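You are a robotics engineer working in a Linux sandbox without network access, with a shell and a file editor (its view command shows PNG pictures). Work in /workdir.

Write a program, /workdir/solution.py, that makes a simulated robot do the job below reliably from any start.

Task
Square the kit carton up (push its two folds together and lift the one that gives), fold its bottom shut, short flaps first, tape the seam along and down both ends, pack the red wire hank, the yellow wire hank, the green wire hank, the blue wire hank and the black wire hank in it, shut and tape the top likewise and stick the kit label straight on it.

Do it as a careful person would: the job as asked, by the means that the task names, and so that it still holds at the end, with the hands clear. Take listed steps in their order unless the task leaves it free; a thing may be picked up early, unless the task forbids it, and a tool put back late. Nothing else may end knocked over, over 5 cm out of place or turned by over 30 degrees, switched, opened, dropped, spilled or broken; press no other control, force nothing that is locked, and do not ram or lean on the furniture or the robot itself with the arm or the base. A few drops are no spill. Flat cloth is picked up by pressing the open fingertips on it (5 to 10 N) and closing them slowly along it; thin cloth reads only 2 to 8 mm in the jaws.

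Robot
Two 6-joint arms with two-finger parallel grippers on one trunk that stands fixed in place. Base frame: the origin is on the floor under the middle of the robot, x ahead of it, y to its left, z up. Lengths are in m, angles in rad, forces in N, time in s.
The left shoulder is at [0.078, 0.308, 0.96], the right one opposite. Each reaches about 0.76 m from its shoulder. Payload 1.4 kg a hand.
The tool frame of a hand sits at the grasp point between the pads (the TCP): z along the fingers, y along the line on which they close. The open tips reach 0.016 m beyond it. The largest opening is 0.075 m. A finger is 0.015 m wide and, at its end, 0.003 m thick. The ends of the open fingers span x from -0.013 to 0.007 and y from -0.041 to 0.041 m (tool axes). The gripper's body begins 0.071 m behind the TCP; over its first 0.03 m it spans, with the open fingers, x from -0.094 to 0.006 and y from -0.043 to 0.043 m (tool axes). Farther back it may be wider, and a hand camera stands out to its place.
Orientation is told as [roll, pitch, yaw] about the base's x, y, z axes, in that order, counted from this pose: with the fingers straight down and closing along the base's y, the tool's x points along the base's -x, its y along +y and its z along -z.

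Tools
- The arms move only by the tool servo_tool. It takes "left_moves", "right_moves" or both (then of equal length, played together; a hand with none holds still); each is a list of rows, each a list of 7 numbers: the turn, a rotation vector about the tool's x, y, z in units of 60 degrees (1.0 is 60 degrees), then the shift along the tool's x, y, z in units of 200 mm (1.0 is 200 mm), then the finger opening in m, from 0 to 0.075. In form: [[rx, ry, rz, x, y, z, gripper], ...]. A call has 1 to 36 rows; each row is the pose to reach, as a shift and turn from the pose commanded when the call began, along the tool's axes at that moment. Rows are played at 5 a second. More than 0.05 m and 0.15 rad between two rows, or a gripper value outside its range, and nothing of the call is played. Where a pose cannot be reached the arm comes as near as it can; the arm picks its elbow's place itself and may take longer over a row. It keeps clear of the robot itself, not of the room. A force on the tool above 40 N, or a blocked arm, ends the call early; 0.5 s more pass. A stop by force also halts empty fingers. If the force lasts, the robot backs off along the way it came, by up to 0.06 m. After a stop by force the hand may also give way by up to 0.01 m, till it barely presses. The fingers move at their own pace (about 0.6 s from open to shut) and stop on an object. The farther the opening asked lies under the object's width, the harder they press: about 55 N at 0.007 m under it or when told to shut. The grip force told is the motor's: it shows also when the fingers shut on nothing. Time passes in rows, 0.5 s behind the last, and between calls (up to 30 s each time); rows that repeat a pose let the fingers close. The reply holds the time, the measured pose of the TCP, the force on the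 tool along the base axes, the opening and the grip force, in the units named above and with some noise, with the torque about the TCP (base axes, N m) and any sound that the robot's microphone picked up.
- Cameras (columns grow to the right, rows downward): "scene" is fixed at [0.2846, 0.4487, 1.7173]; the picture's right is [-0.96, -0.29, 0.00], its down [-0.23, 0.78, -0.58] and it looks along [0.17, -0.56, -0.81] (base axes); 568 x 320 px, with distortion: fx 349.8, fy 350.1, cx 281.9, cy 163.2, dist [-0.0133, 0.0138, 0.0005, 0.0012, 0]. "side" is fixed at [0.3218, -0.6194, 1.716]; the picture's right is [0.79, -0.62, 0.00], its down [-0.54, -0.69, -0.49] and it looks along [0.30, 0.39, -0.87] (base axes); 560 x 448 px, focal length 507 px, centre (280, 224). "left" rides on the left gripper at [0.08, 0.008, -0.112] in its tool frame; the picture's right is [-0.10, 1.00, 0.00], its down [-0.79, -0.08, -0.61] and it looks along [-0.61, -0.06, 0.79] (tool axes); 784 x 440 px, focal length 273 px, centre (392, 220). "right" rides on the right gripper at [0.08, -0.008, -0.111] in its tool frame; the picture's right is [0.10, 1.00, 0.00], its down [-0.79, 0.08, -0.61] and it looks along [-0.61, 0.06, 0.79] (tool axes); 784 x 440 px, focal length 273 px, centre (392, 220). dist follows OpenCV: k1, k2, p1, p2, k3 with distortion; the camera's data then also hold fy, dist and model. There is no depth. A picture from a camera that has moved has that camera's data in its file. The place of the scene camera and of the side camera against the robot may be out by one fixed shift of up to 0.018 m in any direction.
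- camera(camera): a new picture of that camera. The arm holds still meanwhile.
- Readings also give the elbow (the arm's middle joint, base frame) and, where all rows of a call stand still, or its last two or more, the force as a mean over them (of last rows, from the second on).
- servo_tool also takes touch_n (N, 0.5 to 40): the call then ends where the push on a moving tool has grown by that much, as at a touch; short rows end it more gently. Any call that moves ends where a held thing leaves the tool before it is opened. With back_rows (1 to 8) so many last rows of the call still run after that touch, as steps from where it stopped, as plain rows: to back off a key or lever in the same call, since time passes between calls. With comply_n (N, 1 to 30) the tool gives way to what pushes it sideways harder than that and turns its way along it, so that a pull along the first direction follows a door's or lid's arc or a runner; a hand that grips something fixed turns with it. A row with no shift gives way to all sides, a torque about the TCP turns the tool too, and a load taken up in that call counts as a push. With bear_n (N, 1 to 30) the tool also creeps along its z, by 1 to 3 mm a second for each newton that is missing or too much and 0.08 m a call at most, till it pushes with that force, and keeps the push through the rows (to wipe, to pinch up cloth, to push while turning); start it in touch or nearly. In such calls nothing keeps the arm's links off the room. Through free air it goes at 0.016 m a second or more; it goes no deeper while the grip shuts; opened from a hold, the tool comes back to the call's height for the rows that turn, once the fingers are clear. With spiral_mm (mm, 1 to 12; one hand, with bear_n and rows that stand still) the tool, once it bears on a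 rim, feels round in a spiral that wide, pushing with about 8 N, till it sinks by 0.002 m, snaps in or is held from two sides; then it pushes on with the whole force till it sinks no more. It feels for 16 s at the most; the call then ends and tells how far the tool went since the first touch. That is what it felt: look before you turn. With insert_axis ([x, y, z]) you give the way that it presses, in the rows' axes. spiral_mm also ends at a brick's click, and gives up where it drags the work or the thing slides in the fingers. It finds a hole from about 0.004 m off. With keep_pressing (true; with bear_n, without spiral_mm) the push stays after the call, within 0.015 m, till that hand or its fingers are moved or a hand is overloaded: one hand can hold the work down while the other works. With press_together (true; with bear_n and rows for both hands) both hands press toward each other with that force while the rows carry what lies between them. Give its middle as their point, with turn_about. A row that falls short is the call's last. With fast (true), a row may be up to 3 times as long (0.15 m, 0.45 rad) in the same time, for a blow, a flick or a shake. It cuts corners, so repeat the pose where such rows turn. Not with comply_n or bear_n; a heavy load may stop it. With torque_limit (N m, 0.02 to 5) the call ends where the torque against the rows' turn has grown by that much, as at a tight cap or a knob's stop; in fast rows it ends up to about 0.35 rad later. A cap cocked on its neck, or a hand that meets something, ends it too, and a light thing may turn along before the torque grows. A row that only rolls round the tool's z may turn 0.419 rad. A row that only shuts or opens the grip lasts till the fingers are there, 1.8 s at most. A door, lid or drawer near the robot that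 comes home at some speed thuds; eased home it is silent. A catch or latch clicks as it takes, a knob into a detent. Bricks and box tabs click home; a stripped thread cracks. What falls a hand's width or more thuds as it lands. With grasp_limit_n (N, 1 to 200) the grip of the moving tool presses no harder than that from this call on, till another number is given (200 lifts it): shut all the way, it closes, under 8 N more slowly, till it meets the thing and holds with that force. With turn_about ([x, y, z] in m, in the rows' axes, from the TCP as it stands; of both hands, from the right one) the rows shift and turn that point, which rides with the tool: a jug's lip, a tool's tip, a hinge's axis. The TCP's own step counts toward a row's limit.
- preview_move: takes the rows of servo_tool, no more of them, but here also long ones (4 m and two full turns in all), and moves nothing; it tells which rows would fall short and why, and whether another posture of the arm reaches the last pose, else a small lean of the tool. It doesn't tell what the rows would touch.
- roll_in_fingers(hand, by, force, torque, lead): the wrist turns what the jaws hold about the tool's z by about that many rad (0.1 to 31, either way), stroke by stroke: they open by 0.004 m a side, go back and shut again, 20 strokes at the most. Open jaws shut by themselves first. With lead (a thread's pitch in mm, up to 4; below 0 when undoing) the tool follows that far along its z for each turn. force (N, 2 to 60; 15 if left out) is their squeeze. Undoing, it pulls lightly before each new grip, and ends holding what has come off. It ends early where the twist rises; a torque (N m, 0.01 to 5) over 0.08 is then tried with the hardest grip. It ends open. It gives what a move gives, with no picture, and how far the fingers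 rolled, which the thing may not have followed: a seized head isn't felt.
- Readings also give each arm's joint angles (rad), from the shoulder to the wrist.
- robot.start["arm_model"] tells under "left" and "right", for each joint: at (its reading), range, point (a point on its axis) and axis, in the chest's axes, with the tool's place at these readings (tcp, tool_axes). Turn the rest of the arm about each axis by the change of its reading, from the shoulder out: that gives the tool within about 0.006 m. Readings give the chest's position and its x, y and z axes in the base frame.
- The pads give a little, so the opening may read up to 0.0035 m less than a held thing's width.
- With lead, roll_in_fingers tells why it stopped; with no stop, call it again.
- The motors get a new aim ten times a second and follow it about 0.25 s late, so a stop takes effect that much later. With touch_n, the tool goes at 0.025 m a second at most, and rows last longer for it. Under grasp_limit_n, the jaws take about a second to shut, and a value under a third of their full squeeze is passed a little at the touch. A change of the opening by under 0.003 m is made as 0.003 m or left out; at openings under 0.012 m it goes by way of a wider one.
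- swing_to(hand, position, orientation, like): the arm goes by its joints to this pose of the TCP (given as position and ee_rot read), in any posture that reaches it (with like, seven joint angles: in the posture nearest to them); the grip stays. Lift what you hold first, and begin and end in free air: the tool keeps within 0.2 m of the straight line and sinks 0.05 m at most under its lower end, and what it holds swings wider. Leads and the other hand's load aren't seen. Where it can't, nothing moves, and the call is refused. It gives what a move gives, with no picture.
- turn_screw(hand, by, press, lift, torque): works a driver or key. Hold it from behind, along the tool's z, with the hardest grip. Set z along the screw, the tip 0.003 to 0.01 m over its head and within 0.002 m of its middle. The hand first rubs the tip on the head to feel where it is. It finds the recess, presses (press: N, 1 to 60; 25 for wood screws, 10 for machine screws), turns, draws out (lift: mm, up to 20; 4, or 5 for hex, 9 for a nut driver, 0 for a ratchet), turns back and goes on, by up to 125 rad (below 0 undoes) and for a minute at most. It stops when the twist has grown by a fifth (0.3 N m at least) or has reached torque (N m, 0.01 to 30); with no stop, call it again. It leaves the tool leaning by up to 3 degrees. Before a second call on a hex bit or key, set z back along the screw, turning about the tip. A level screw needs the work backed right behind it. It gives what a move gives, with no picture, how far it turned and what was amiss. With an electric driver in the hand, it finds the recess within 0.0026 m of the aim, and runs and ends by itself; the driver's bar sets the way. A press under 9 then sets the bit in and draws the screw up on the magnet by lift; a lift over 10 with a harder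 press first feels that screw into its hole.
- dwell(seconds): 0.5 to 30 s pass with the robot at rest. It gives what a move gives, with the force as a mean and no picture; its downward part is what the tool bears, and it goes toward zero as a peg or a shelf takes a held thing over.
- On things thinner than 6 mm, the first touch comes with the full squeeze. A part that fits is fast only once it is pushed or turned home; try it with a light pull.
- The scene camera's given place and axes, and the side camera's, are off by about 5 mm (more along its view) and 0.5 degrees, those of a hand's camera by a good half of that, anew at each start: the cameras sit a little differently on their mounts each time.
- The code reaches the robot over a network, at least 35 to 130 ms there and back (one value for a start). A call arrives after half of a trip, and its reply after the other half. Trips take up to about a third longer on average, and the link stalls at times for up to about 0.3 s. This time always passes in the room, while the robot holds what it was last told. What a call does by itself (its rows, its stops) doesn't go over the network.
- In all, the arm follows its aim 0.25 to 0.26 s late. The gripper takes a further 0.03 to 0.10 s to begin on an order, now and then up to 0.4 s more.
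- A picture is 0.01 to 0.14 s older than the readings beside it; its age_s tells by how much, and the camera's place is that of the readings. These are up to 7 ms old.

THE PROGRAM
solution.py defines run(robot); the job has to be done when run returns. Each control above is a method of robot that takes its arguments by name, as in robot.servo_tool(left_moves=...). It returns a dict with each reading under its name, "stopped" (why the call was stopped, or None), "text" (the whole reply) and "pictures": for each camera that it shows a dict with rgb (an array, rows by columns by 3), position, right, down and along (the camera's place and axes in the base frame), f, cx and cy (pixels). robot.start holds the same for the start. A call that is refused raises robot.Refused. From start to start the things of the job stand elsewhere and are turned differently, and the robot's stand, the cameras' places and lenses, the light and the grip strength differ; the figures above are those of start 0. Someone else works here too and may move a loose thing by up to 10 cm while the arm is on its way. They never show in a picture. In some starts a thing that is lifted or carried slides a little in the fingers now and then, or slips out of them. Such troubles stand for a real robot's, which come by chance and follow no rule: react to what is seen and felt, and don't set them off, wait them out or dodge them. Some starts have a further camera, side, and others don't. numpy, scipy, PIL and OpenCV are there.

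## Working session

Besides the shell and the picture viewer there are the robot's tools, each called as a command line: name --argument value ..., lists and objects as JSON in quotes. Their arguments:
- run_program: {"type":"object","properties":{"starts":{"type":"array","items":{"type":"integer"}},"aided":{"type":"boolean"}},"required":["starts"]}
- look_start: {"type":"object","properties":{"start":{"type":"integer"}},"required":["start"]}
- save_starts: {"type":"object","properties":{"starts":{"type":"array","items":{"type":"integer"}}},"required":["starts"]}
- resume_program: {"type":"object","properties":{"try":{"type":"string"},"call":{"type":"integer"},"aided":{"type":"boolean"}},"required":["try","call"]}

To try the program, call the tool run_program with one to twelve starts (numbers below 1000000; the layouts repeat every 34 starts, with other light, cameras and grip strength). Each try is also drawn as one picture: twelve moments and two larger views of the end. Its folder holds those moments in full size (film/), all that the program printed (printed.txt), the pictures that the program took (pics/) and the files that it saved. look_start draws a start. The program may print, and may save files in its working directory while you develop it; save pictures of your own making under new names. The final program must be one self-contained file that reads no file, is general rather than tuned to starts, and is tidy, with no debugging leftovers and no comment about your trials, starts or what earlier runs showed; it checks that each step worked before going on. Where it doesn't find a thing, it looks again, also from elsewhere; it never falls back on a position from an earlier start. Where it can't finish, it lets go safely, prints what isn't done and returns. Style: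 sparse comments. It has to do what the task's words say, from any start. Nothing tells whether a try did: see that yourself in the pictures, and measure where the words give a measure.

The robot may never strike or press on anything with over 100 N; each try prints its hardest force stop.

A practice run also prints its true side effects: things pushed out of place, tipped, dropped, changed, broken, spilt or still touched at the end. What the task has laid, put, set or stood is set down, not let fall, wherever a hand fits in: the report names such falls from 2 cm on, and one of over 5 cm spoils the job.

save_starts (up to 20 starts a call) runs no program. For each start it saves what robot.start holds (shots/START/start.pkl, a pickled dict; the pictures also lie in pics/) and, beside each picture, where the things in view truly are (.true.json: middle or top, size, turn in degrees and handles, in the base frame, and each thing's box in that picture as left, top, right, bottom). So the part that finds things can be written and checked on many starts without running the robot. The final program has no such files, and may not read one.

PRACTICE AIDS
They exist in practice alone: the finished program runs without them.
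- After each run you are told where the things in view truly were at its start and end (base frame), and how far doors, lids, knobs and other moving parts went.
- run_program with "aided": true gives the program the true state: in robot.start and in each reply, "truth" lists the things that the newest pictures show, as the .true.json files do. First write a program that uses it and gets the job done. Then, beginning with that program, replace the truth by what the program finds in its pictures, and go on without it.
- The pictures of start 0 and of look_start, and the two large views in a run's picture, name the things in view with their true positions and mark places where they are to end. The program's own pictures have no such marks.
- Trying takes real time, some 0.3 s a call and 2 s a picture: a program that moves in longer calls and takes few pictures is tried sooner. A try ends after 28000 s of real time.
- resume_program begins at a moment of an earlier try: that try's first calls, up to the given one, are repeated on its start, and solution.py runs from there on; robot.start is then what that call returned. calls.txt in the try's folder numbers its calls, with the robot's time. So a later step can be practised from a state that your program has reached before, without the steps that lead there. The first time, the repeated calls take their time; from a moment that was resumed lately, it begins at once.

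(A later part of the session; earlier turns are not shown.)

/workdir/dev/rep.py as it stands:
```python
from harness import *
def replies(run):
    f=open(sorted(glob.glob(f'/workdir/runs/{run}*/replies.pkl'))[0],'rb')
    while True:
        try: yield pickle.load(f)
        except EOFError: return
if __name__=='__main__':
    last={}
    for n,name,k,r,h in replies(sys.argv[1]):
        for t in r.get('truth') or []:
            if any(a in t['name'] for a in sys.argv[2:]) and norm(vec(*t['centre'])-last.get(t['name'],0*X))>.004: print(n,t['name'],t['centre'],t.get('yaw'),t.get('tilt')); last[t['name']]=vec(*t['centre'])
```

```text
truly, at the start (base frame, m): wire hank middle [0.446, -0.122, 0.753], turned -72.0 degrees; kit carton inside top [0.42, -0.332, 0.813], turned -129.0 degrees; wire hank middle [0.479, 0.029, 0.753], turned 24.0 degrees; wire hank middle [0.481, 0.12, 0.753], turned 78.0 degrees; wire hank middle [0.348, 0.091, 0.753], turned -44.0 degrees; wire hank middle [0.301, -0.005, 0.753], turned -103.0 degrees; kit label middle [0.595, 0.06, 0.815], turned -81.0 degrees; kit carton left bottom flap middle [0.41, -0.285, 0.748], turned to 0.0 degrees (shut 90.0, open 0.0); kit carton front bottom flap middle [0.388, -0.306, 0.742], turned to 0.0 degrees (shut 90.0, open 0.0); kit carton back bottom flap middle [0.301, -0.415, 0.751], turned to 0.0 degrees (shut 90.0, open 0.0); tote middle [0.468, 0.597, 0.782], turned -90.0 degrees; kit carton left wall middle [0.47, -0.333, 0.748], turned to 2.0 degrees (shut 90.0, open 0.0); kit carton back wall middle [0.364, -0.466, 0.751], turned to 178.0 degrees (shut 90.0, open 0.0); kit carton left top flap middle [0.531, -0.381, 0.748], turned to 0.0 degrees (shut 90.0, open 0.0); kit carton front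 top flap middle [0.515, -0.407, 0.742], turned to 0.0 degrees (shut 90.0, open 0.0); kit carton back top flap middle [0.428, -0.517, 0.751], turned to 0.0 degrees (shut 90.0, open 0.0)
truly, at the end (base frame, m): kit carton middle [0.455, -0.071, 0.787], turned 20.0 degrees; kit label middle [0.487, -0.171, 0.835], turned -71.0 degrees; kit carton left top flap middle [0.418, -0.161, 0.829], turned to 90.0 degrees (shut 90.0, open 0.0); kit carton left wall middle [0.385, -0.174, 0.787], turned to 89.4 degrees (shut 90.0, open 0.0); kit carton back top flap middle [0.493, -0.172, 0.833], turned to 90.3 degrees (shut 90.0, open 0.0); kit carton front top flap middle [0.467, -0.105, 0.833], turned to 90.1 degrees (shut 90.0, open 0.0); kit carton back wall middle [0.506, -0.205, 0.787], turned to 90.6 degrees (shut 90.0, open 0.0); kit carton right top flap middle [0.542, -0.116, 0.827], turned to 93.8 degrees (shut 90.0, open 0.0); tote middle [0.468, 0.597, 0.782], turned -90.0 degrees
truly, parts that move: kit carton left bottom flap turns from 90 (shut) to 0 (open) degrees: 0 at the start, 0 to 157.2 on the way, 90 at the end; kit carton front bottom flap turns from 90 (shut) to 0 (open) degrees: 0 at the start, 0 to 90.6 on the way, 90 at the end; kit carton back bottom flap turns from 90 (shut) to 0 (open) degrees: 0 at the start, -19.8 to 90.6 on the way, 90.1 at the end; kit carton left wall turns from 90 (shut) to 0 (open) degrees: 2 at the start, 2 to 100.2 on the way, 89.4 at the end; kit carton back wall turns from 90 (shut) to 0 (open) degrees: 178 at the start, 45 to 178 on the way, 90.6 at the end; kit carton left top flap turns from 90 (shut) to 0 (open) degrees: 0 at the start, 0 to 149.3 on the way, 90 at the end; kit carton front top flap turns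 from 90 (shut) to 0 (open) degrees: 0 at the start, -1.5 to 90.6 on the way, 90.1 at the end; kit carton back top flap turns from 90 (shut) to 0 (open) degrees: 0 at the start, -2.6 to 90.6 on the way, 90.3 at the end

start 83: the program ran to its end; ended at 582 s after 382 calls; force stops 0; side effects: none; picture: runs/099_start83/film.png
truly, at the start (base frame, m): kit carton middle [0.398, -0.177, 0.742], turned -90.0 degrees; wire hank middle [0.257, -0.043, 0.753], turned -42.0 degrees; kit carton inside top [0.358, -0.177, 0.813], turned -90.0 degrees; wire hank middle [0.288, 0.06, 0.753], turned -4.0 degrees; wire hank middle [0.39, 0.21, 0.753], turned -103.0 degrees; wire hank middle [0.47, -0.038, 0.753], turned -103.0 degrees; wire hank middle [0.404, 0.08, 0.753], turned 93.0 degrees; kit label middle [0.511, 0.073, 0.815], turned -90.0 degrees; kit carton left bottom flap middle [0.321, -0.147, 0.748], turned to 0.0 degrees (shut 90.0, open 0.0); kit carton front bottom flap middle [0.317, -0.177, 0.742], turned to 0.0 degrees (shut 90.0, open 0.0); kit carton left wall middle [0.398, -0.147, 0.748], turned to 2.0 degrees (shut 90.0, open 0.0); kit carton back bottom flap middle [0.317, -0.317, 0.751], turned to 0.0 degrees (shut 90.0, open 0.0); kit carton back wall middle [0.398, -0.317, 0.751], turned to 178.0 degrees (shut 90.0, open 0.0); kit carton right bottom flap middle [0.321, -0.347, 0.744], turned to -0.0 degrees (shut 90.0, open 0.0); kit carton left top flap middle [0.475, -0.147, 0.748], turned to 0.0 degrees (shut 90.0, open 0.0); kit carton right wall middle [0.398, -0.347, 0.744], turned to 2.0 degrees (shut 90.0, open 0.0)
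truly, at the end (base frame, m): kit carton middle [0.458, -0.051, 0.787], turned -49.0 degrees; wire hank middle [0.453, 0.1, 0.753], turned 102.0 degrees; kit label middle [0.511, 0.073, 0.815], turned -90.0 degrees; kit carton left top flap middle [0.336, -0.022, 0.865], turned to 0.5 degrees (shut 90.0, open 0.0); kit carton back top flap middle [0.349, -0.145, 0.869], turned to 0.1 degrees (shut 90.0, open 0.0); kit carton left wall middle [0.336, -0.022, 0.787], turned to 90.3 degrees (shut 90.0, open 0.0); kit carton right top flap middle [0.472, -0.176, 0.865], turned to -3.1 degrees (shut 90.0, open 0.0); kit carton back wall middle [0.349, -0.145, 0.787], turned to 89.7 degrees (shut 90.0, open 0.0); kit carton front top flap middle [0.458, -0.051, 0.869], turned to 0.2 degrees (shut 90.0, open 0.0); kit carton right wall middle [0.47, -0.175, 0.787], turned to 90.3 degrees (shut 90.0, open 0.0); kit carton back bottom flap middle [0.376, -0.122, 0.742], turned to 90.2 degrees (shut 90.0, open 0.0); kit carton right bottom flap middle [0.447, -0.148, 0.746], turned to 90.0 degrees (shut 90.0, open 0.0); red tape gun middle [0.42, -0.586, 0.769], turned 11.0 degrees; label feeder middle [0.549, 0.073, 0.777], turned -90.0 degrees
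truly, parts that move: kit carton left bottom flap turns from 90 (shut) to 0 (open) degrees: 0 at the start, 0 to 157.2 on the way, 90 at the end; kit carton front bottom flap turns from 90 (shut) to 0 (open) degrees: 0 at the start, -3.7 to 90.5 on the way, 90.4 at the end; kit carton left wall turns from 90 (shut) to 0 (open) degrees: 2 at the start, 2 to 100.4 on the way, 90.3 at the end; kit carton back bottom flap turns from 90 (shut) to 0 (open) degrees: 0 at the start, -22.6 to 90.6 on the way, 90.2 at the end; kit carton back wall turns from 90 (shut) to 0 (open) degrees: 178 at the start, 45 to 178 on the way, 89.7 at the end; kit carton right bottom flap turns from 90 (shut) to 0 (open) degrees: -0 at the start, -0 to 153.4 on the way, 90 at the end; kit carton left top flap turns from 90 (shut) to 0 (open) degrees: 0 at the start, 0 to 0.5 on the way, 0.5 at the end; kit carton right wall turns from 90 (shut) to 0 (open) degrees: 2 at the start, 2 to 135 on the way, 90.3 at the end
FAILED Failed('the black hank is not to be seen')

start 84: the program ran to its end; ended at 766 s after 509 calls; force stops 0; side effects: none; picture: runs/099_start84/film.png
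truly, at the start (base frame, m): kit carton middle [0.45, -0.208, 0.742], turned -86.0 degrees; wire hank middle [0.459, -0.038, 0.753], turned 29.0 degrees; kit carton inside top [0.41, -0.211, 0.813], turned -86.0 degrees; wire hank middle [0.472, 0.168, 0.753], turned 12.0 degrees; wire hank middle [0.626, 0.208, 0.753], turned -161.0 degrees; wire hank middle [0.499, 0.262, 0.753], turned 85.0 degrees; wire hank middle [0.489, 0.068, 0.753], turned 28.0 degrees; kit label middle [0.603, 0.034, 0.815], turned -86.0 degrees; kit carton left bottom flap middle [0.37, -0.183, 0.748], turned to 0.0 degrees (shut 90.0, open 0.0); kit carton front bottom flap middle [0.369, -0.213, 0.742], turned to 0.0 degrees (shut 90.0, open 0.0); kit carton left wall middle [0.448, -0.178, 0.748], turned to 2.0 degrees (shut 90.0, open 0.0); kit carton back bottom flap middle [0.378, -0.353, 0.751], turned to 0.0 degrees (shut 90.0, open 0.0); kit carton left top flap middle [0.525, -0.172, 0.748], turned to 0.0 degrees (shut 90.0, open 0.0); kit carton front top flap middle [0.531, -0.202, 0.742], turned to 0.0 degrees (shut 90.0, open 0.0); kit carton back wall middle [0.46, -0.347, 0.751], turned to 178.0 degrees (shut 90.0, open 0.0); tote middle [0.518, 0.647, 0.782], turned -90.0 degrees
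truly, at the end (base frame, m): kit carton middle [0.437, -0.048, 0.787], turned 27.0 degrees; kit label middle [0.48, -0.142, 0.835], turned -62.0 degrees; kit carton left top flap middle [0.41, -0.143, 0.828], turned to 91.9 degrees (shut 90.0, open 0.0); kit carton left wall middle [0.379, -0.159, 0.787], turned to 90.5 degrees (shut 90.0, open 0.0); kit carton back top flap middle [0.485, -0.145, 0.833], turned to 90.4 degrees (shut 90.0, open 0.0); kit carton front top flap middle [0.453, -0.08, 0.833], turned to 90.4 degrees (shut 90.0, open 0.0); kit carton back wall middle [0.501, -0.177, 0.787], turned to 89.5 degrees (shut 90.0, open 0.0); kit carton right top flap middle [0.528, -0.082, 0.827], turned to 93.2 degrees (shut 90.0, open 0.0); kit carton front bottom flap middle [0.453, -0.08, 0.742], turned to 90.0 degrees (shut 90.0, open 0.0); kit carton right wall middle [0.559, -0.066, 0.787], turned to 90.5 degrees (shut 90.0, open 0.0)
truly, parts that move: kit carton left bottom flap turns from 90 (shut) to 0 (open) degrees: 0 at the start, 0 to 157.3 on the way, 89.7 at the end; kit carton front bottom flap turns from 90 (shut) to 0 (open) degrees: 0 at the start, -0.1 to 90.5 on the way, 90 at the end; kit carton left wall turns from 90 (shut) to 0 (open) degrees: 2 at the start, 2 to 98.6 on the way, 90.5 at the end; kit carton back bottom flap turns from 90 (shut) to 0 (open) degrees: 0 at the start, -23 to 90.6 on the way, 90 at the end; kit carton left top flap turns from 90 (shut) to 0 (open) degrees: 0 at the start, 0 to 154.8 on the way, 91.9 at the end; kit carton front top flap turns from 90 (shut) to 0 (open) degrees: 0 at the start, -0.9 to 90.6 on the way, 90.4 at the end; kit carton back wall turns from 90 (shut) to 0 (open) degrees: 178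 at the start, 45 to 178 on the way, 89.5 at the end; kit carton back top flap turns from 90 (shut) to 0 (open) degrees: 0 at the start, -2.2 to 90.6 on the way, 90.4 at the end

start 85: the program ran to its end; ended at 1095 s after 710 calls; force stops 0; side effects: none; picture: runs/099_start85/film.png
truly, at the start (base frame, m): kit carton middle [0.495, -0.238, 0.742], turned -96.0 degrees; wire hank middle [0.415, 0.016, 0.753], turned -38.0 degrees; kit carton inside top [0.456, -0.234, 0.813], turned -96.0 degrees; wire hank middle [0.547, 0.068, 0.753], turned 117.0 degrees; wire hank middle [0.573, 0.193, 0.753], turned 134.0 degrees; wire hank middle [0.406, -0.084, 0.753], turned 91.0 degrees; wire hank middle [0.514, -0.045, 0.753], turned 134.0 degrees; kit label middle [0.702, 0.046, 0.815], turned -111.0 degrees; kit carton left bottom flap middle [0.422, -0.2, 0.748], turned to 0.0 degrees (shut 90.0, open 0.0); kit carton front bottom flap middle [0.415, -0.229, 0.742], turned to 0.0 degrees (shut 90.0, open 0.0); kit carton left wall middle [0.499, -0.208, 0.748], turned to 2.0 degrees (shut 90.0, open 0.0); kit carton back bottom flap middle [0.4, -0.369, 0.751], turned to 0.0 degrees (shut 90.0, open 0.0); kit carton left top flap middle [0.576, -0.216, 0.748], turned to 0.0 degrees (shut 90.0, open 0.0); kit carton back wall middle [0.481, -0.377, 0.751], turned to 178.0 degrees (shut 90.0, open 0.0); tote middle [0.568, 0.597, 0.782], turned -90.0 degrees; kit carton front top flap middle [0.576, -0.246, 0.742], turned to 0.0 degrees (shut 90.0, open 0.0)
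truly, at the end (base frame, m): kit carton middle [0.417, -0.019, 0.787], turned 57.0 degrees; kit label middle [0.462, -0.043, 0.837], turned -34.0 degrees; kit carton left top flap middle [0.442, -0.114, 0.829], turned to 89.7 degrees (shut 90.0, open 0.0); kit carton left wall middle [0.423, -0.144, 0.787], turned to 90.2 degrees (shut 90.0, open 0.0); kit carton front top flap middle [0.447, -0.038, 0.835], turned to 87.3 degrees (shut 90.0, open 0.0); kit carton back top flap middle [0.508, -0.078, 0.833], turned to 90.0 degrees (shut 90.0, open 0.0); kit carton back wall middle [0.538, -0.097, 0.787], turned to 89.8 degrees (shut 90.0, open 0.0); kit carton front bottom flap middle [0.447, -0.038, 0.742], turned to 90.0 degrees (shut 90.0, open 0.0); kit carton right top flap middle [0.513, -0.002, 0.827], turned to 93.9 degrees (shut 90.0, open 0.0); kit carton right wall middle [0.532, 0.028, 0.787], turned to 90.2 degrees (shut 90.0, open 0.0)
truly, parts that move: kit carton left bottom flap turns from 90 (shut) to 0 (open) degrees: 0 at the start, 0 to 153.2 on the way, 89.9 at the end; kit carton front bottom flap turns from 90 (shut) to 0 (open) degrees: 0 at the start, 0 to 90.5 on the way, 90 at the end; kit carton left wall turns from 90 (shut) to 0 (open) degrees: 2 at the start, 2 to 99.4 on the way, 90.2 at the end; kit carton back bottom flap turns from 90 (shut) to 0 (open) degrees: 0 at the start, -20.4 to 90.5 on the way, 90 at the end; kit carton left top flap turns from 90 (shut) to 0 (open) degrees: 0 at the start, 0 to 143.4 on the way, 89.7 at the end; kit carton back wall turns from 90 (shut) to 0 (open) degrees: 178 at the start, 45 to 178 on the way, 89.8 at the end; kit carton front top flap turns from 90 (shut) to 0 (open) degrees: 0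 at the start, -1.4 to 90.6 on the way, 87.3 at the end; kit carton back top flap turns from 90 (shut) to 0 (open) degrees: 0 at the start, -2.1 to 90.6 on the way, 90 at the end

start 86: the program ran to its end; ended at 855 s after 577 calls; force stops 1, the hardest at 40 N; side effects: none; picture: runs/099_start86/film.png
truly, at the start (base frame, m): kit carton middle [0.503, -0.293, 0.742], turned -101.0 degrees; wire hank middle [0.378, 0.178, 0.753], turned 35.0 degrees; kit carton inside top [0.464, -0.286, 0.813], turned -101.0 degrees; wire hank middle [0.431, -0.03, 0.753], turned -162.0 degrees; wire hank middle [0.397, 0.084, 0.753], turned -169.0 degrees; wire hank middle [0.504, -0.128, 0.753], turned -102.0 degrees; wire hank middle [0.539, 0.077, 0.753], turned -7.0 degrees; kit label middle [0.639, -0.14, 0.815], turned -83.0 degrees; kit carton left bottom flap middle [0.432, -0.249, 0.748], turned to 0.0 degrees (shut 90.0, open 0.0); kit carton front bottom flap middle [0.423, -0.278, 0.742], turned to 0.0 degrees (shut 90.0, open 0.0); kit carton back bottom flap middle [0.397, -0.416, 0.751], turned to 0.0 degrees (shut 90.0, open 0.0); kit carton left wall middle [0.508, -0.264, 0.748], turned to 2.0 degrees (shut 90.0, open 0.0); tote middle [0.518, 0.547, 0.782], turned -90.0 degrees; kit carton back wall middle [0.477, -0.431, 0.751], turned to 178.0 degrees (shut 90.0, open 0.0); kit carton left top flap middle [0.584, -0.278, 0.748], turned to 0.0 degrees (shut 90.0, open 0.0); kit carton front top flap middle [0.583, -0.308, 0.742], turned to 0.0 degrees (shut 90.0, open 0.0)
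truly, at the end (base frame, m): kit carton middle [0.4, -0.001, 0.787], turned 24.0 degrees; kit label middle [0.436, -0.098, 0.835], turned -67.0 degrees; kit carton left top flap middle [0.366, -0.096, 0.829], turned to 90.2 degrees (shut 90.0, open 0.0); kit carton left wall middle [0.333, -0.109, 0.787], turned to 92.6 degrees (shut 90.0, open 0.0); kit carton back top flap middle [0.437, -0.102, 0.833], turned to 90.2 degrees (shut 90.0, open 0.0); kit carton back wall middle [0.452, -0.135, 0.787], turned to 87.4 degrees (shut 90.0, open 0.0); kit carton front top flap middle [0.414, -0.033, 0.833], turned to 90.3 degrees (shut 90.0, open 0.0); kit carton right top flap middle [0.486, -0.039, 0.828], turned to 92.1 degrees (shut 90.0, open 0.0); kit carton right wall middle [0.519, -0.027, 0.787], turned to 92.6 degrees (shut 90.0, open 0.0); tote middle [0.518, 0.547, 0.782], turned -90.0 degrees
truly, parts that move: kit carton left bottom flap turns from 90 (shut) to 0 (open) degrees: 0 at the start, 0 to 154.5 on the way, 89.9 at the end; kit carton front bottom flap turns from 90 (shut) to 0 (open) degrees: 0 at the start, 0 to 90.4 on the way, 90 at the end; kit carton back bottom flap turns from 90 (shut) to 0 (open) degrees: 0 at the start, -20.4 to 90.5 on the way, 90 at the end; kit carton left wall turns from 90 (shut) to 0 (open) degrees: 2 at the start, 2 to 101.2 on the way, 92.6 at the end; kit carton back wall turns from 90 (shut) to 0 (open) degrees: 178 at the start, 45 to 178 on the way, 87.4 at the end; kit carton left top flap turns from 90 (shut) to 0 (open) degrees: 0 at the start, 0 to 152.2 on the way, 90.2 at the end; kit carton front top flap turns from 90 (shut) to 0 (open) degrees: 0 at the start, -0.9 to 90.4 on the way, 90.3 at the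 end; kit carton back top flap turns from 90 (shut) to 0 (open) degrees: 0 at the start, -1.8 to 90.4 on the way, 90.2 at the end

start 87: the program ran to its end; ended at 1255 s after 864 calls; force stops 0; side effects: kit carton back top is still touched; picture: runs/099_start87/film.png
truly, at the start (base frame, m): kit carton middle [0.484, -0.234, 0.742], turned -76.0 degrees; wire hank middle [0.402, -0.026, 0.753], turned -106.0 degrees; kit carton inside top [0.446, -0.243, 0.813], turned -76.0 degrees; wire hank middle [0.518, 0.172, 0.753], turned -21.0 degrees; wire hank middle [0.401, 0.079, 0.753], turned -19.0 degrees; wire hank middle [0.545, -0.014, 0.753], turned -97.0 degrees; wire hank middle [0.371, 0.224, 0.753], turned 121.0 degrees; kit label middle [0.602, 0.126, 0.815], turned -97.0 degrees; kit carton left bottom flap middle [0.402, -0.223, 0.748], turned to 0.0 degrees (shut 90.0, open 0.0); kit carton front bottom flap middle [0.405, -0.253, 0.742], turned to 0.0 degrees (shut 90.0, open 0.0); kit carton left wall middle [0.477, -0.204, 0.748], turned to 2.0 degrees (shut 90.0, open 0.0); kit carton left top flap middle [0.552, -0.186, 0.748], turned to 0.0 degrees (shut 90.0, open 0.0); kit carton back bottom flap middle [0.439, -0.389, 0.751], turned to 0.0 degrees (shut 90.0, open 0.0); kit carton front top flap middle [0.563, -0.214, 0.742], turned to 0.0 degrees (shut 90.0, open 0.0); kit carton back wall middle [0.518, -0.37, 0.751], turned to 178.0 degrees (shut 90.0, open 0.0); tote middle [0.518, 0.647, 0.782], turned -90.0 degrees
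truly, at the end (base frame, m): kit carton middle [0.477, -0.06, 0.788], turned 7.0 degrees; kit label middle [0.602, 0.126, 0.815], turned -97.0 degrees; kit carton left top flap middle [0.419, -0.14, 0.829], turned to 89.8 degrees (shut 90.0, open 0.0); kit carton left wall middle [0.383, -0.144, 0.787], turned to 91.0 degrees (shut 90.0, open 0.0); kit carton back top flap middle [0.487, -0.168, 0.833], turned to 90.1 degrees (shut 90.0, open 0.0); kit carton front top flap middle [0.481, -0.095, 0.833], turned to 90.0 degrees (shut 90.0, open 0.0); kit carton back wall middle [0.492, -0.203, 0.787], turned to 89.0 degrees (shut 90.0, open 0.0); kit carton right top flap middle [0.55, -0.123, 0.828], turned to 92.3 degrees (shut 90.0, open 0.0); kit carton right wall middle [0.585, -0.119, 0.787], turned to 91.0 degrees (shut 90.0, open 0.0); label feeder middle [0.64, 0.121, 0.777], turned -97.0 degrees
truly, parts that move: kit carton left bottom flap turns from 90 (shut) to 0 (open) degrees: 0 at the start, 0 to 154.8 on the way, 89.8 at the end; kit carton front bottom flap turns from 90 (shut) to 0 (open) degrees: 0 at the start, 0 to 90.4 on the way, 90 at the end; kit carton left wall turns from 90 (shut) to 0 (open) degrees: 2 at the start, 2 to 101.8 on the way, 91 at the end; kit carton left top flap turns from 90 (shut) to 0 (open) degrees: 0 at the start, 0 to 150.8 on the way, 89.8 at the end; kit carton back bottom flap turns from 90 (shut) to 0 (open) degrees: 0 at the start, -21.4 to 90.5 on the way, 90 at the end; kit carton front top flap turns from 90 (shut) to 0 (open) degrees: 0 at the start, -1.5 to 90.5 on the way, 90 at the end; kit carton back wall turns from 90 (shut) to 0 (open) degrees: 178 at the start, 45 to 178 on the way, 89 at the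 end; kit carton back top flap turns from 90 (shut) to 0 (open) degrees: 0 at the start, -2 to 90.4 on the way, 90.1 at the end
FAILED Failed('the tape does not lie as it should')
```

```bash
cd /workdir/dev; python sum.py 099 | cut -c1-900
```

```text
099_start68: {survey .727} G229 [.01 .01] L174 [.07 .02] [1x s835 m6]@18 clear_hanks@93 square_up STOP#136:squeeze_open:379 [5x s160 m11]@151 stand_up [3x s129 m3]@173 fold_short [2x s140 m5]@194 fold_long [4x s138 m11]@231 seal G45 [.05 .23] {cover 1.0} G44 [.07 .24] G44 [.02 .21] {cover 1.0} [5x s120 m5]@367 tip_over [2x s134 m13]@383 set_upright REACH#396:set_upright:857(the arm can't take that pose from this p) [2x s104 m12]@402 pack [5x s120 m5]@515 fold_short [2x s121 m8]@535 fold_long [4x s108 m24]@572 seal G44 [.04 .24] {cover .947} G51 [.02 .14] {cover .947} STOP#741:take_gun:630 G65 [.12 .12] {cover 1.0} [11x s119 m17]@797 stick_label L59 [.08 .02] {right (1, 0) 55.0} L65 [.07 .02] L12 [.59 .16] L40 [.2  .05] {right (1, 0) 55.0} L47 [.18 .04] L15 [.48 .11] L33 [.27 .04] {right (1, 0) 55.0} L33 [.25 .06] L16 [.41 .11] {kin.Failed: the right hand cannot reach [ .633 -.045 .853] [

099_start69: {survey .735} G308 [.   .04] L137 [.06 .04] [1x s1110 m1]@18 clear_hanks@18 square_up [5x s167 m5]@78 stand_up [3x s170 m10]@99 fold_short [2x s176 m5]@119 fold_long [4x s100 m9]@155 seal G56 [.02 .17] {cover 1.0} [1x s183 m4]@205 tip_over [2x s152 m14]@221 set_upright [2x s98 m11]@237 pack REACH#254:put_in:883(the arm can't take that pose from this p) REACH#275:put_in:883(the arm can't take that pose from this p) REACH#341:put_in:883(the arm can't take that pose from this p) [5x s97 m8]@345 fold_short [2x s104 m13]@365 fold_long [4x s92 m20]@401 seal G54 [.04 .21] {cover 1.0} [1x s174 m2]@450 stick_label L1 [.92 .02] L2 [.88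 .01] L2 [.89 .04] L5 [.82 .01] L2 [.91 .04] L7 [.86 .02] L1 [.91 .03] L3 [.9  .03] {kin.Failed: the label is not on the box} t 679 

099_start70: {survey .755} G262 [.   .04] L136 [.08 .02] [1x s829 m4]@18 clear_hanks@35 square_up STOP#63:squeeze_open:379 [3x s156 m9]@78 stand_up [3x s131 m8]@100 fold_short [2x s170 m3]@120 fold_long [4x s157 m2]@156 seal G56 [.02 .09] {cover 1.0} [1x s186 m2]@210 tip_over [2x s126 m15]@226 set_upright [2x s123 m10]@244 pack [5x s128 m6]@347 fold_short [2x s148 m7]@367 fold_long [4x s153 m10]@404 seal G63 [.   .08] {cover .947} G75 [.01 .12] {cover 1.0} [5x s135 m4]@528 stick_label L45 [.07 .04] {left (1, -30) 15.0} L71 [.06 .02] L76 [.08 .  ] L74 [.09 .  ] {skew .189} [4x s114 m13]@581@582 t 864 

099_start73: {survey .691} G298 [.   .04] L186 [.07 .02] [1x s1098 m1]@18 clear_hanks@57 square_up [9x s166 m6]@141 stand_up [3x s127 m10]@162 fold_short [2x s178 m5]@181 fold_long REACH#193:carry_box:514(the arm can't take that pose from this p) [4x s137 m12]@219 seal G81 [.02 .09] {cover 1.0} [1x s167 m4]@271 tip_over [2x s121 m10]@286 set_upright [2x s108 m12]@302 pack REACH#319:put_in:883(the arm can't take that pose from this p) REACH#341:put_in:883(the arm can't take that pose from this p) [5x s98 m6]@408 fold_short [2x s95 m8]@427 fold_long [4x s77 m17]@463 seal G66 [.01 .1 ] G64 [.01 .12] G69 [.01 .1 ] {cover .947} G71 [.   .11] {cover 1.0} [5x s69 m7]@614 stick_label L54 [.06 .03] {right (-1, 0) 15.0} L46 [.05 .03] L78 [.08 .  ] L88 [.08 .  ] {skew .989} [4x s139 m12]@666@667 t 970 

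099_start80: {survey .762} G199 [.   .05] L192 [.08 .04] [1x s881 m3]@18 clear_hanks@33 square_up [3x s118 m8]@74 stand_up [3x s129 m15]@95 fold_short [2x s140 m7]@114 fold_long [4x s120 m10]@150 seal G55 [.01 .14] {cover 1.0} [1x s121 m9]@200 tip_over [2x s119 m9]@215 set_upright [2x s139 m11]@231 pack [5x s116 m10]@436 fold_short [2x s144 m9]@456 fold_long [4x s108 m12]@492 seal G52 [.01 .19] {cover 1.0} [1x s143 m3]@543 stick_label L43 [.08 .22] {left (1, -15) 15.0} L36 [.1  .15] L75 [.1 . ] L62 [.11 .  ] {skew .836} [4x s141 m13]@597@598 t 831 

099_start81: {survey .67} G127 [.   .04] L172 [.07 .01] [1x s963 m0]@18 clear_hanks@81 square_up [3x s171 m5]@127 stand_up [3x s128 m13]@148 fold_short [2x s115 m3]@168 fold_long [4x s116 m6]@203 seal G39 [.   .15] {cover 1.0} [1x s204 m1]@257 tip_over [2x s89 m9]@272 set_upright [2x s97 m11]@288 pack REACH#310:put_in:883(the arm can't take that pose from this p) {kin.Failed: the yellow hank is not to be seen} [1x s129 m4] t 489 

099_start82: {survey .766} G124 [.   .04] L157 [.08 .06] [1x s610 m0]@18 clear_hanks@75 square_up STOP#118:squeeze_open:379 [5x s124 m5]@133 stand_up [3x s139 m8]@154 fold_short [2x s135 m10]@174 fold_long [4x s115 m15]@210 seal G37 [.15 .19] {cover 1.0} [1x s144 m5]@262 tip_over [2x s105 m4]@277 set_upright [2x s111 m9]@295 pack [5x s85 m9]@397 fold_short [2x s104 m8]@417 fold_long [4x s110 m24]@454 seal G33 [.15 .17] {cover 1.0} [1x s127 m2]@508 stick_label L30 [.24 .02] {right (1, -15) 15.0} L43 [.08 .01] L40 [.15 .  ] L42 [.15 .01] {skew 3.657} [4x s101 m14]@561@562 t 834 

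099_start83: {survey .686} G167 [.   .03] L254 [.08 .02] [1x s964 m0]@18 clear_hanks@58 square_up [3x s203 m5]@100 stand_up [3x s152 m8]@121 fold_short [2x s153 m7]@141 fold_long [4x s129 m7]@175 seal G35 [.02 .16] {cover 1.0} [1x s162 m3]@226 tip_over [2x s148 m5]@241 set_upright [2x s134 m7]@259 pack STOP#357:take_hank:251 {kin.Failed: the black hank is not to be seen} [4x s123 m7] t 581 

099_start84: {survey .762} G128 [.   .04] L188 [.07 .02] [1x s1021 m0]@18 clear_hanks@40 square_up [3x s185 m2]@83 stand_up [3x s149 m5]@105 fold_short [2x s166 m4]@124 fold_long [4x s115 m9]@160 seal G38 [.   .09] {cover 1.0} [1x s179 m4]@213 tip_over [2x s113 m6]@229 set_upright [2x s122 m8]@247 pack [5x s107 m7]@348 fold_short [2x s125 m8]@368 fold_long [4x s101 m13]@403 seal G37 [.04 .18] REACH#446:put_gun_back:677(the arm can't take that pose from this p) {cover 1.0} [1x s185 m1]@456 stick_label L58 [.08 .02] {right (-1, 0) 35.0} L57 [.1  .03] L81 [.08 .  ] L82 [.08 .  ] {skew .688} [4x s149 m12]@508@509 t 765 

099_start85: {survey .814} G165 [.01 .02] L118 [.07 .03] [1x s877 m0]@18 clear_hanks@79 square_up STOP#112:squeeze_open:379 [3x s195 m3]@127 stand_up [3x s171 m10]@148 fold_short [2x s186 m4]@169 fold_long [4x s132 m11]@204 seal G67 [.02 .11] {cover 1.0} [1x s187 m3]@256 tip_over [2x s140 m6]@272 set_upright [2x s125 m7]@289 pack REACH#330:put_in:883(the arm can't take that pose from this p) [5x s107 m7]@395 fold_short [2x s126 m4]@415 fold_long [4x s136 m18]@451 seal G64 [.02 .13] {cover 1.0} G65 [.01 .13] {cover 1.0} G56 [.01 .13] {cover 1.0} REACH#653:ends_taped:773(the arm would meet the other arm) REACH#656:ends_taped:775(the arm would meet the other arm) [9x s115 m4]@657 stick_label L44 [.09 .05] {left (1, -30) 15.0} L50 [.07 .03] L60 [.13 .01] L66 [.13 .02] {skew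 .014} [4x s145 m15]@709@710 t 1094 

099_start86: {survey .86} G88 [.   .02] L137 [.05 .02] [1x s747 m2]@18 clear_hanks@54 square_up STOP#96:squeeze_open:379 [5x s169 m4]@111 stand_up [3x s134 m10]@133 fold_short [2x s127 m7]@154 fold_long [4x s120 m9]@191 seal G55 [.02 .18] G57 [.   .11] {cover 1.0} [1x s139 m1]@268 tip_over [2x s117 m17]@283 set_upright [2x s112 m6]@299 pack [5x s77 m10]@410 fold_short [2x s135 m3]@429 fold_long [4x s105 m7]@464 seal G45 [.01 .14] G45 [.02 .17] {cover 1.0} [1x s141 m1]@523 stick_label L40 [.13 .05] {right (1, 0) 35.0} L51 [.06 .02] STOP#543:take_label:964 L58 [.16 .  ] L57 [.21 .  ] {skew .268} [4x s95 m19]@576@577 t 854 

099_start87: {survey .728} G161 [.   .03] L123 [.09 .09] [1x s955 m0]@18 clear_hanks@51 square_up STOP#93:squeeze_open:379 [5x s164 m4]@108 stand_up [3x s140 m8]@130 fold_short [2x s157 m6]@150 fold_long [4x s145 m13]@185 seal G59 [.   .06] {cover 1.0} [1x s209 m3]@239 tip_over [2x s150 m8]@254 set_upright [2x s141 m8]@271 pack [5x s129 m9]@389 fold_short [2x s173 m5]@409 fold_long [4x s151 m27]@445 seal G53 [.01 .1 ] {cover 1.0} G56 [.   .06] {cover 1.0} G48 [.01 .11] {cover 1.0} REACH#650:ends_taped:773(the arm would meet the other arm) G57 [.01 .11] {cover 1.0} G54 [.01 .06] {cover 1.0} REACH#818:ends_taped:773(the arm would meet the other arm) REACH#821:ends_taped:775(the arm would meet the other arm) {kin.Failed: the tape does not lie as it should} [25x s104 m29] t 1254 
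```

```bash
cd /workdir/dev; python t61.py 099_start{68,69,70,73,80,81,82,83,84,85,86,87} | cut -c1-200; grep -H "^tail\|^cover" ../runs/099*/log.txt | sed 's/.*start//; s/.log.txt//' | awk -F: '{a[$1]=a[$1]" "$2} END{for(k in a) print k,a[k]}' | sort | sed 's/cover/c/g; s/tail/t/g'
```

```text
99.68  114,-2,-64/17 114,-2,-24/20r 88,-10,17/26 83,-11,-0/26r 34,-3,-0/28r -2,-6,-1/32r -38,-4,-1/39rr -85,-5,-1/46r -144,-10,-17/47r -116,-10,-32/50r -118,-12,-50/50r -117,-15,-76/50 -126,-20,-64/39
99.68  115,1,-65/17 114,1,-31/20r 89,-9,12/26 83,-9,0/26r 36,-4,0/29r 7,-4,0/34r -34,-4,-1/39r -78,-6,-2/46rr -142,-6,-22/47r -121,-6,-29/50r -121,-14,-52/50r -120,-14,-77/49 -128,-16,-60/38s
99.68  109,-3,-67/15 109,3,-27/17 84,-7,21/26 75,-13,-0/24r 28,-4,-1/28rr -6,-3,-1/32r -44,-2,-2/38r -85,-3,-3/46r -148,11,-6/47r -127,-3,-26/50r -125,-3,-48/50r -129,3,-61/48 -133,4,-62/38s
99.68  107,2,-72/14 107,1,-36/17r 84,-4,15/26 77,-10,-1/26sr 37,-4,-2/30r 5,-2,-2/34r -35,-4,-3/40r -78,-2,-2/47rr -142,11,-18/47r -129,-6,-23/50r -129,-5,-37/50 -133,-3,-52/47 -136,2,-58/36s
99.68  108,-5,-85/14 107,6,-40/16 84,-9,6/26r 81,-9,-1/26r 44,-3,-1/31rr 12,-3,-1/35r -23,-4,-2/42rr -70,-2,-2/48r -131,15,-4/50r -129,-7,-33/49 -131,-1,-46/48 -133,0,-71/46 -136,-12,-53/35s
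99.69  113,0,-63/18 113,1,-26/21r 87,-1,18/25 82,-2,3/25r 30,1,1/28r -1,0,1/32r -39,2,0/39rr -89,12,-1/45rr -150,6,-15/46 -119,9,-31/49r -118,7,-50/49r -119,4,-74/49 -121,-4,-74/38s
99.69  110,2,-64/16r 112,4,-28/19sr 88,2,17/27 76,-1,-0/25r 24,8,-1/27r -10,6,-1/31r -48,10,-2/37r -88,8,-1/45rr -144,7,-8/47 -122,8,-36/48r -123,8,-52/48 -122,7,-75/48rsr -126,3,-60/40s
99.70  114,3,-64/16 115,6,-27/20r 89,-1,15/25 81,-2,-0/25r 37,1,-0/29r 0,4,-1/32r -41,3,-1/39rr -88,1,-3/45r -141,-6,-12/48r -117,-4,-34/50r -116,-7,-53/50 -119,-5,-80/49r -122,-15,-68/39s
99.70  110,6,-64/15 108,8,-31/17r 84,-1,14/26 75,-4,-1/25sr 28,8,-1/29rr -4,4,-1/33r -44,5,-3/38rr -84,2,-2/46r -147,1,-13/47r -124,-4,-33/49r -124,-2,-54/49r -124,0,-77/49rsr -130,-3,-66/39s
99.70  109,3,-64/14r 107,10,-28/17sr 84,3,17/26 70,-1,-1/24r 23,10,-2/28r -9,6,-2/32r -48,7,-2/38r -89,7,-2/45rr -146,7,-8/48 -125,3,-31/50r -124,1,-50/50r -124,3,-73/49rsr -133,-5,-52/39s
99.73  113,5,-62/16 113,5,-29/19r 87,3,14/26 87,-1,0/26r 40,1,-1/29rr 8,-0,-1/34r -33,2,-2/40r -77,-0,-2/47rr -138,-4,-15/47r -118,-0,-34/50r -118,-5,-60/49r -117,-6,-83/49 -122,-6,-72/40s
99.73  110,5,-62/15 109,6,-27/18rsr 83,-4,20/26 69,-5,-1/24sr 21,4,-2/27r -12,4,-1/31r -51,3,-3/37r -91,0,-2/46rr -150,5,-7/47 -123,-1,-28/51r -125,-1,-47/50r -124,-2,-70/50sr -130,-6,-55/41s
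99.73  109,5,-65/14r 108,8,-26/17sr 83,-1,19/26 72,-3,-1/24r 21,9,-2/27r -8,3,-2/32r -49,5,-2/38r -90,5,-4/45rr -146,8,-5/48 -125,5,-28/50r -124,4,-48/51r -124,7,-72/50rsr -131,-3,-49/41s
99.80  113,-0,-62/17 113,3,-26/20r 91,-1,16/26 82,-1,-0/25r 33,-2,-1/28r -3,0,-1/31r -41,3,-1/38rr -83,2,-1/46r -144,-4,-10/47r -119,1,-34/49r -120,1,-54/48 -120,-1,-79/48r -124,-8,-70/39s
99.80  110,2,-58/15r 111,6,-27/18srsr 87,-1,21/26 75,-4,-1/24r 24,5,-2/27r -5,1,-2/31r -47,3,-2/37r -90,-1,-4/44rr -142,0,-6/48 -123,1,-30/49r -123,-1,-47/49r -123,-4,-72/48sr -130,-7,-59/39s
99.81  110,-5,-59/18 111,-1,-23/21r 86,-8,18/26 76,-8,-0/25r 24,0,-1/28r -10,3,-1/31r -50,5,-1/38r -95,5,-2/45rr -154,2,-18/46 -122,5,-29/50r -121,4,-47/50r -122,5,-70/50 -124,-6,-70/39s
99.82  112,5,-59/16 111,5,-25/19r 87,-2,20/26 76,-4,-0/24r 26,5,-1/27rr -9,2,-2/30r -49,7,-1/37r -92,4,-3/44rr -144,-0,-4/47 -122,4,-26/50r -123,4,-50/49r -124,3,-74/49 -127,3,-61/39s
99.82  113,7,-59/17r 111,10,-22/19r 86,8,20/25 74,3,-1/23r 22,14,-1/26r -11,9,-2/30r -50,10,-3/36r -92,5,-3/43rr -139,0,-1/48 -121,3,-31/49r -120,1,-49/50r -122,0,-71/49sr -128,-2,-60/39s
99.83  112,-5,-60/17 111,-0,-26/20r 85,-2,18/25 77,-5,-0/25r 27,-2,-1/27rr -7,1,-1/31r -50,-0,-1/37r -94,-0,-1/44rr -153,-8,-11/46 -120,-3,-29/50r -118,-3,-47/50r -120,-6,-71/49 -125,-13,-69/39s
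99.84  112,3,-66/16 113,3,-33/20r 83,2,8/24r 85,-2,0/26r 34,5,-0/29r 2,9,-0/33r -39,10,-2/39rr -81,11,-1/46r -145,9,-15/46r -120,7,-43/48r -120,7,-62/48r -119,7,-86/48 -126,4,-75/38s
99.84  111,-4,-67/16 109,-4,-32/18rsr 83,-1,12/25 75,-2,-1/25r 29,4,-1/28r -5,2,-2/32rr -43,4,-3/38r -84,1,-3/46r -145,5,-11/47r -124,-0,-33/49r -123,-1,-53/48r -123,-0,-76/48sr -130,2,-63/38s
99.85  112,3,-61/17 112,1,-21/21r 84,-4,17/25 76,-8,-0/24r 26,-2,-1/27rr -10,-2,-2/30r -49,5,-1/37r -92,4,-3/44rr -145,-1,-8/46 -121,-1,-35/48r -120,-2,-53/48 -119,-1,-76/48r -125,-2,-68/39s
99.85  110,0,-59/16r 111,6,-22/19r 87,6,22/25 74,1,2/24r 28,1,1/27rr -5,1,1/32r -42,2,1/38r -85,1,0/45r -143,7,-1/48r -121,-4,-34/48r -120,-1,-50/48r -121,-2,-73/48sr -127,-6,-56/40rs
99.85  111,5,-61/16r 110,6,-23/19sr 87,0,20/26 73,-4,2/24r 28,0,1/28rr -1,0,1/32r -43,1,1/38rr -84,1,-0/46r -145,7,-4/47r -122,-4,-25/50r -122,-5,-43/50r -123,-5,-68/50sr -130,-5,-53/39s
99.85  109,4,-48/16r 111,5,-24/20r 87,0,23/26 72,-3,1/23r 23,-0,1/27rr -8,-0,2/31r -46,1,1/38r -89,1,0/45rr -144,4,-0/47 -124,-4,-17/52r -126,-2,-21/52r -126,1,-19/55 -126,1,-18/44 -127,4,-18/37 -129,
99.86  114,5,-64/17 115,7,-24/20r 91,2,15/26 83,1,-0/26r 35,1,-0/29r -3,0,-1/32r -45,3,-1/38rr -86,-0,-2/45r -141,-3,-8/48r -115,-4,-31/50r -116,-4,-54/49r -116,-6,-74/50 -119,-8,-73/38s
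99.86  110,7,-66/15 107,6,-29/17rsr 81,0,16/25 71,-1,-1/24r 34,1,-2/29r -10,8,-2/31r -50,8,-2/38r -97,4,-4/44rr -145,1,-6/48 -124,-2,-37/48r -122,-1,-52/49 -123,-1,-75/49rsr -124,-4,-67/40s
99.87  112,2,-61/16 112,7,-32/18r 88,2,17/25r 80,2,-0/25r 30,4,-1/28rr -3,4,-1/31r -44,8,-2/37rr -90,6,-2/45rr -147,-0,-9/47 -118,1,-31/49r -119,5,-52/48 -118,2,-76/49 -124,1,-65/40s
99.87  110,-4,-69/15r 112,5,-32/16r 88,-7,13/25 81,-2,-1/24sr 29,1,-2/28r -4,-4,-2/31r -39,-3,-2/38rr -83,-4,-2/45r -141,-7,-8/46r -123,-3,-35/49r -124,-2,-52/49r -122,-5,-74/49sr -129,-11,-57/40s
99.87  110,-0,-62/15rsr 112,5,-28/18sr 86,-2,13/25 76,-4,-1/24r 29,7,-1/28rr -5,1,-2/32r -43,0,-2/38rr -86,-1,-2/45r -140,-2,-7/47r -123,-0,-31/50r -123,-1,-47/50r -124,-1,-70/50sr -130,-3,-56/40s
99.87  110,1,-61/14rsr 109,6,-33/17rsr 87,-5,16/26r 74,-3,-1/23r 24,6,-2/27r -7,1,-1/31r -44,2,-3/37r -84,6,-3/45r -142,2,-8/46r -125,-1,-26/51r -123,2,-42/52r -123,2,-64/51sr -129,-9,-43/41s
99.87  111,0,-60/14rsr 111,6,-30/17sr 85,1,16/25 76,-2,-1/24r 25,7,-1/27r -7,-0,-1/31r -45,1,-3/37r -89,1,-4/44rr -146,2,-9/46 -124,-0,-26/51r -124,-5,-41/51 -123,-2,-64/51rsr -131,-2,-50/40s
99.87  110,-0,-55/15r 111,6,-28/17srsr 89,-6,16/26 76,-5,-1/24r 30,2,-2/27r -2,2,-1/32r -39,1,-2/38rr -81,3,-2/46r -139,4,-6/47r -123,2,-25/52r -124,1,-41/52r -124,2,-66/51sr -128,-12,-43/41s
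68  c 1.0 t 0.33208746 t 0.0077994913 c 1.0 t 0.34705275 t 0.2522864 c 0.947 t 0.31749916 t 0.0205158 c 0.947 t 0.24120738 t 0.016794518 c 1.0 t 0.20653404 t 0.06258044
69  c 1.0 t 0.2845315 t 0.11705464 c 1.0 t 0.20663786 t 0.09795198
70  c 1.0 t 0.33375216 t 0.079015255 c 0.947 t 0.23812069 t 0.010832593 c 1.0 t 0.19779032 t 0.0630932
73  c 1.0 t 0.25627995 t 0.15552506 c 0.947 t 0.19088218 t 0.019386932 c 1.0 t 0.17266768 t 0.054646954
80  c 1.0 t 0.17914677 t 0.10079238 c 1.0 t 0.17586744 t 0.14276683
81  c 1.0 t 0.34361094 t 0.20416899
82  c 1.0 t 0.33964062 t 0.14845335 c 1.0 t 0.26441297 t 0.22446184
83  c 1.0 t 0.20927155 t 0.17022824
84  c 1.0 t 0.2925359 t 0.23743966 c 1.0 t 0.18529439 t 0.10697138
85  c 1.0 t 0.3516764 t 0.091867074 c 1.0 t 0.25927556 t 0.040172145 c 1.0 t 0.20045218 t 0.0053442717 c 1.0 t 0.17899755 t 0.20578529
86  c 1.0 t 0.3478763 t 0.108436435 c 1.0 t 0.30782646 t 0.10128176
87  c 1.0 t 0.3344366 t 0.15242977 c 1.0 t 0.20138264 t 0.03717281 c 1.0 t 0.20052135 t 0.028406695 c 1.0 t 0.17272851 t 0.033448577 c 1.0 t 0.20611039 t 0.042592272 c 1.0 t 0.17988876 t 0.03558004
```

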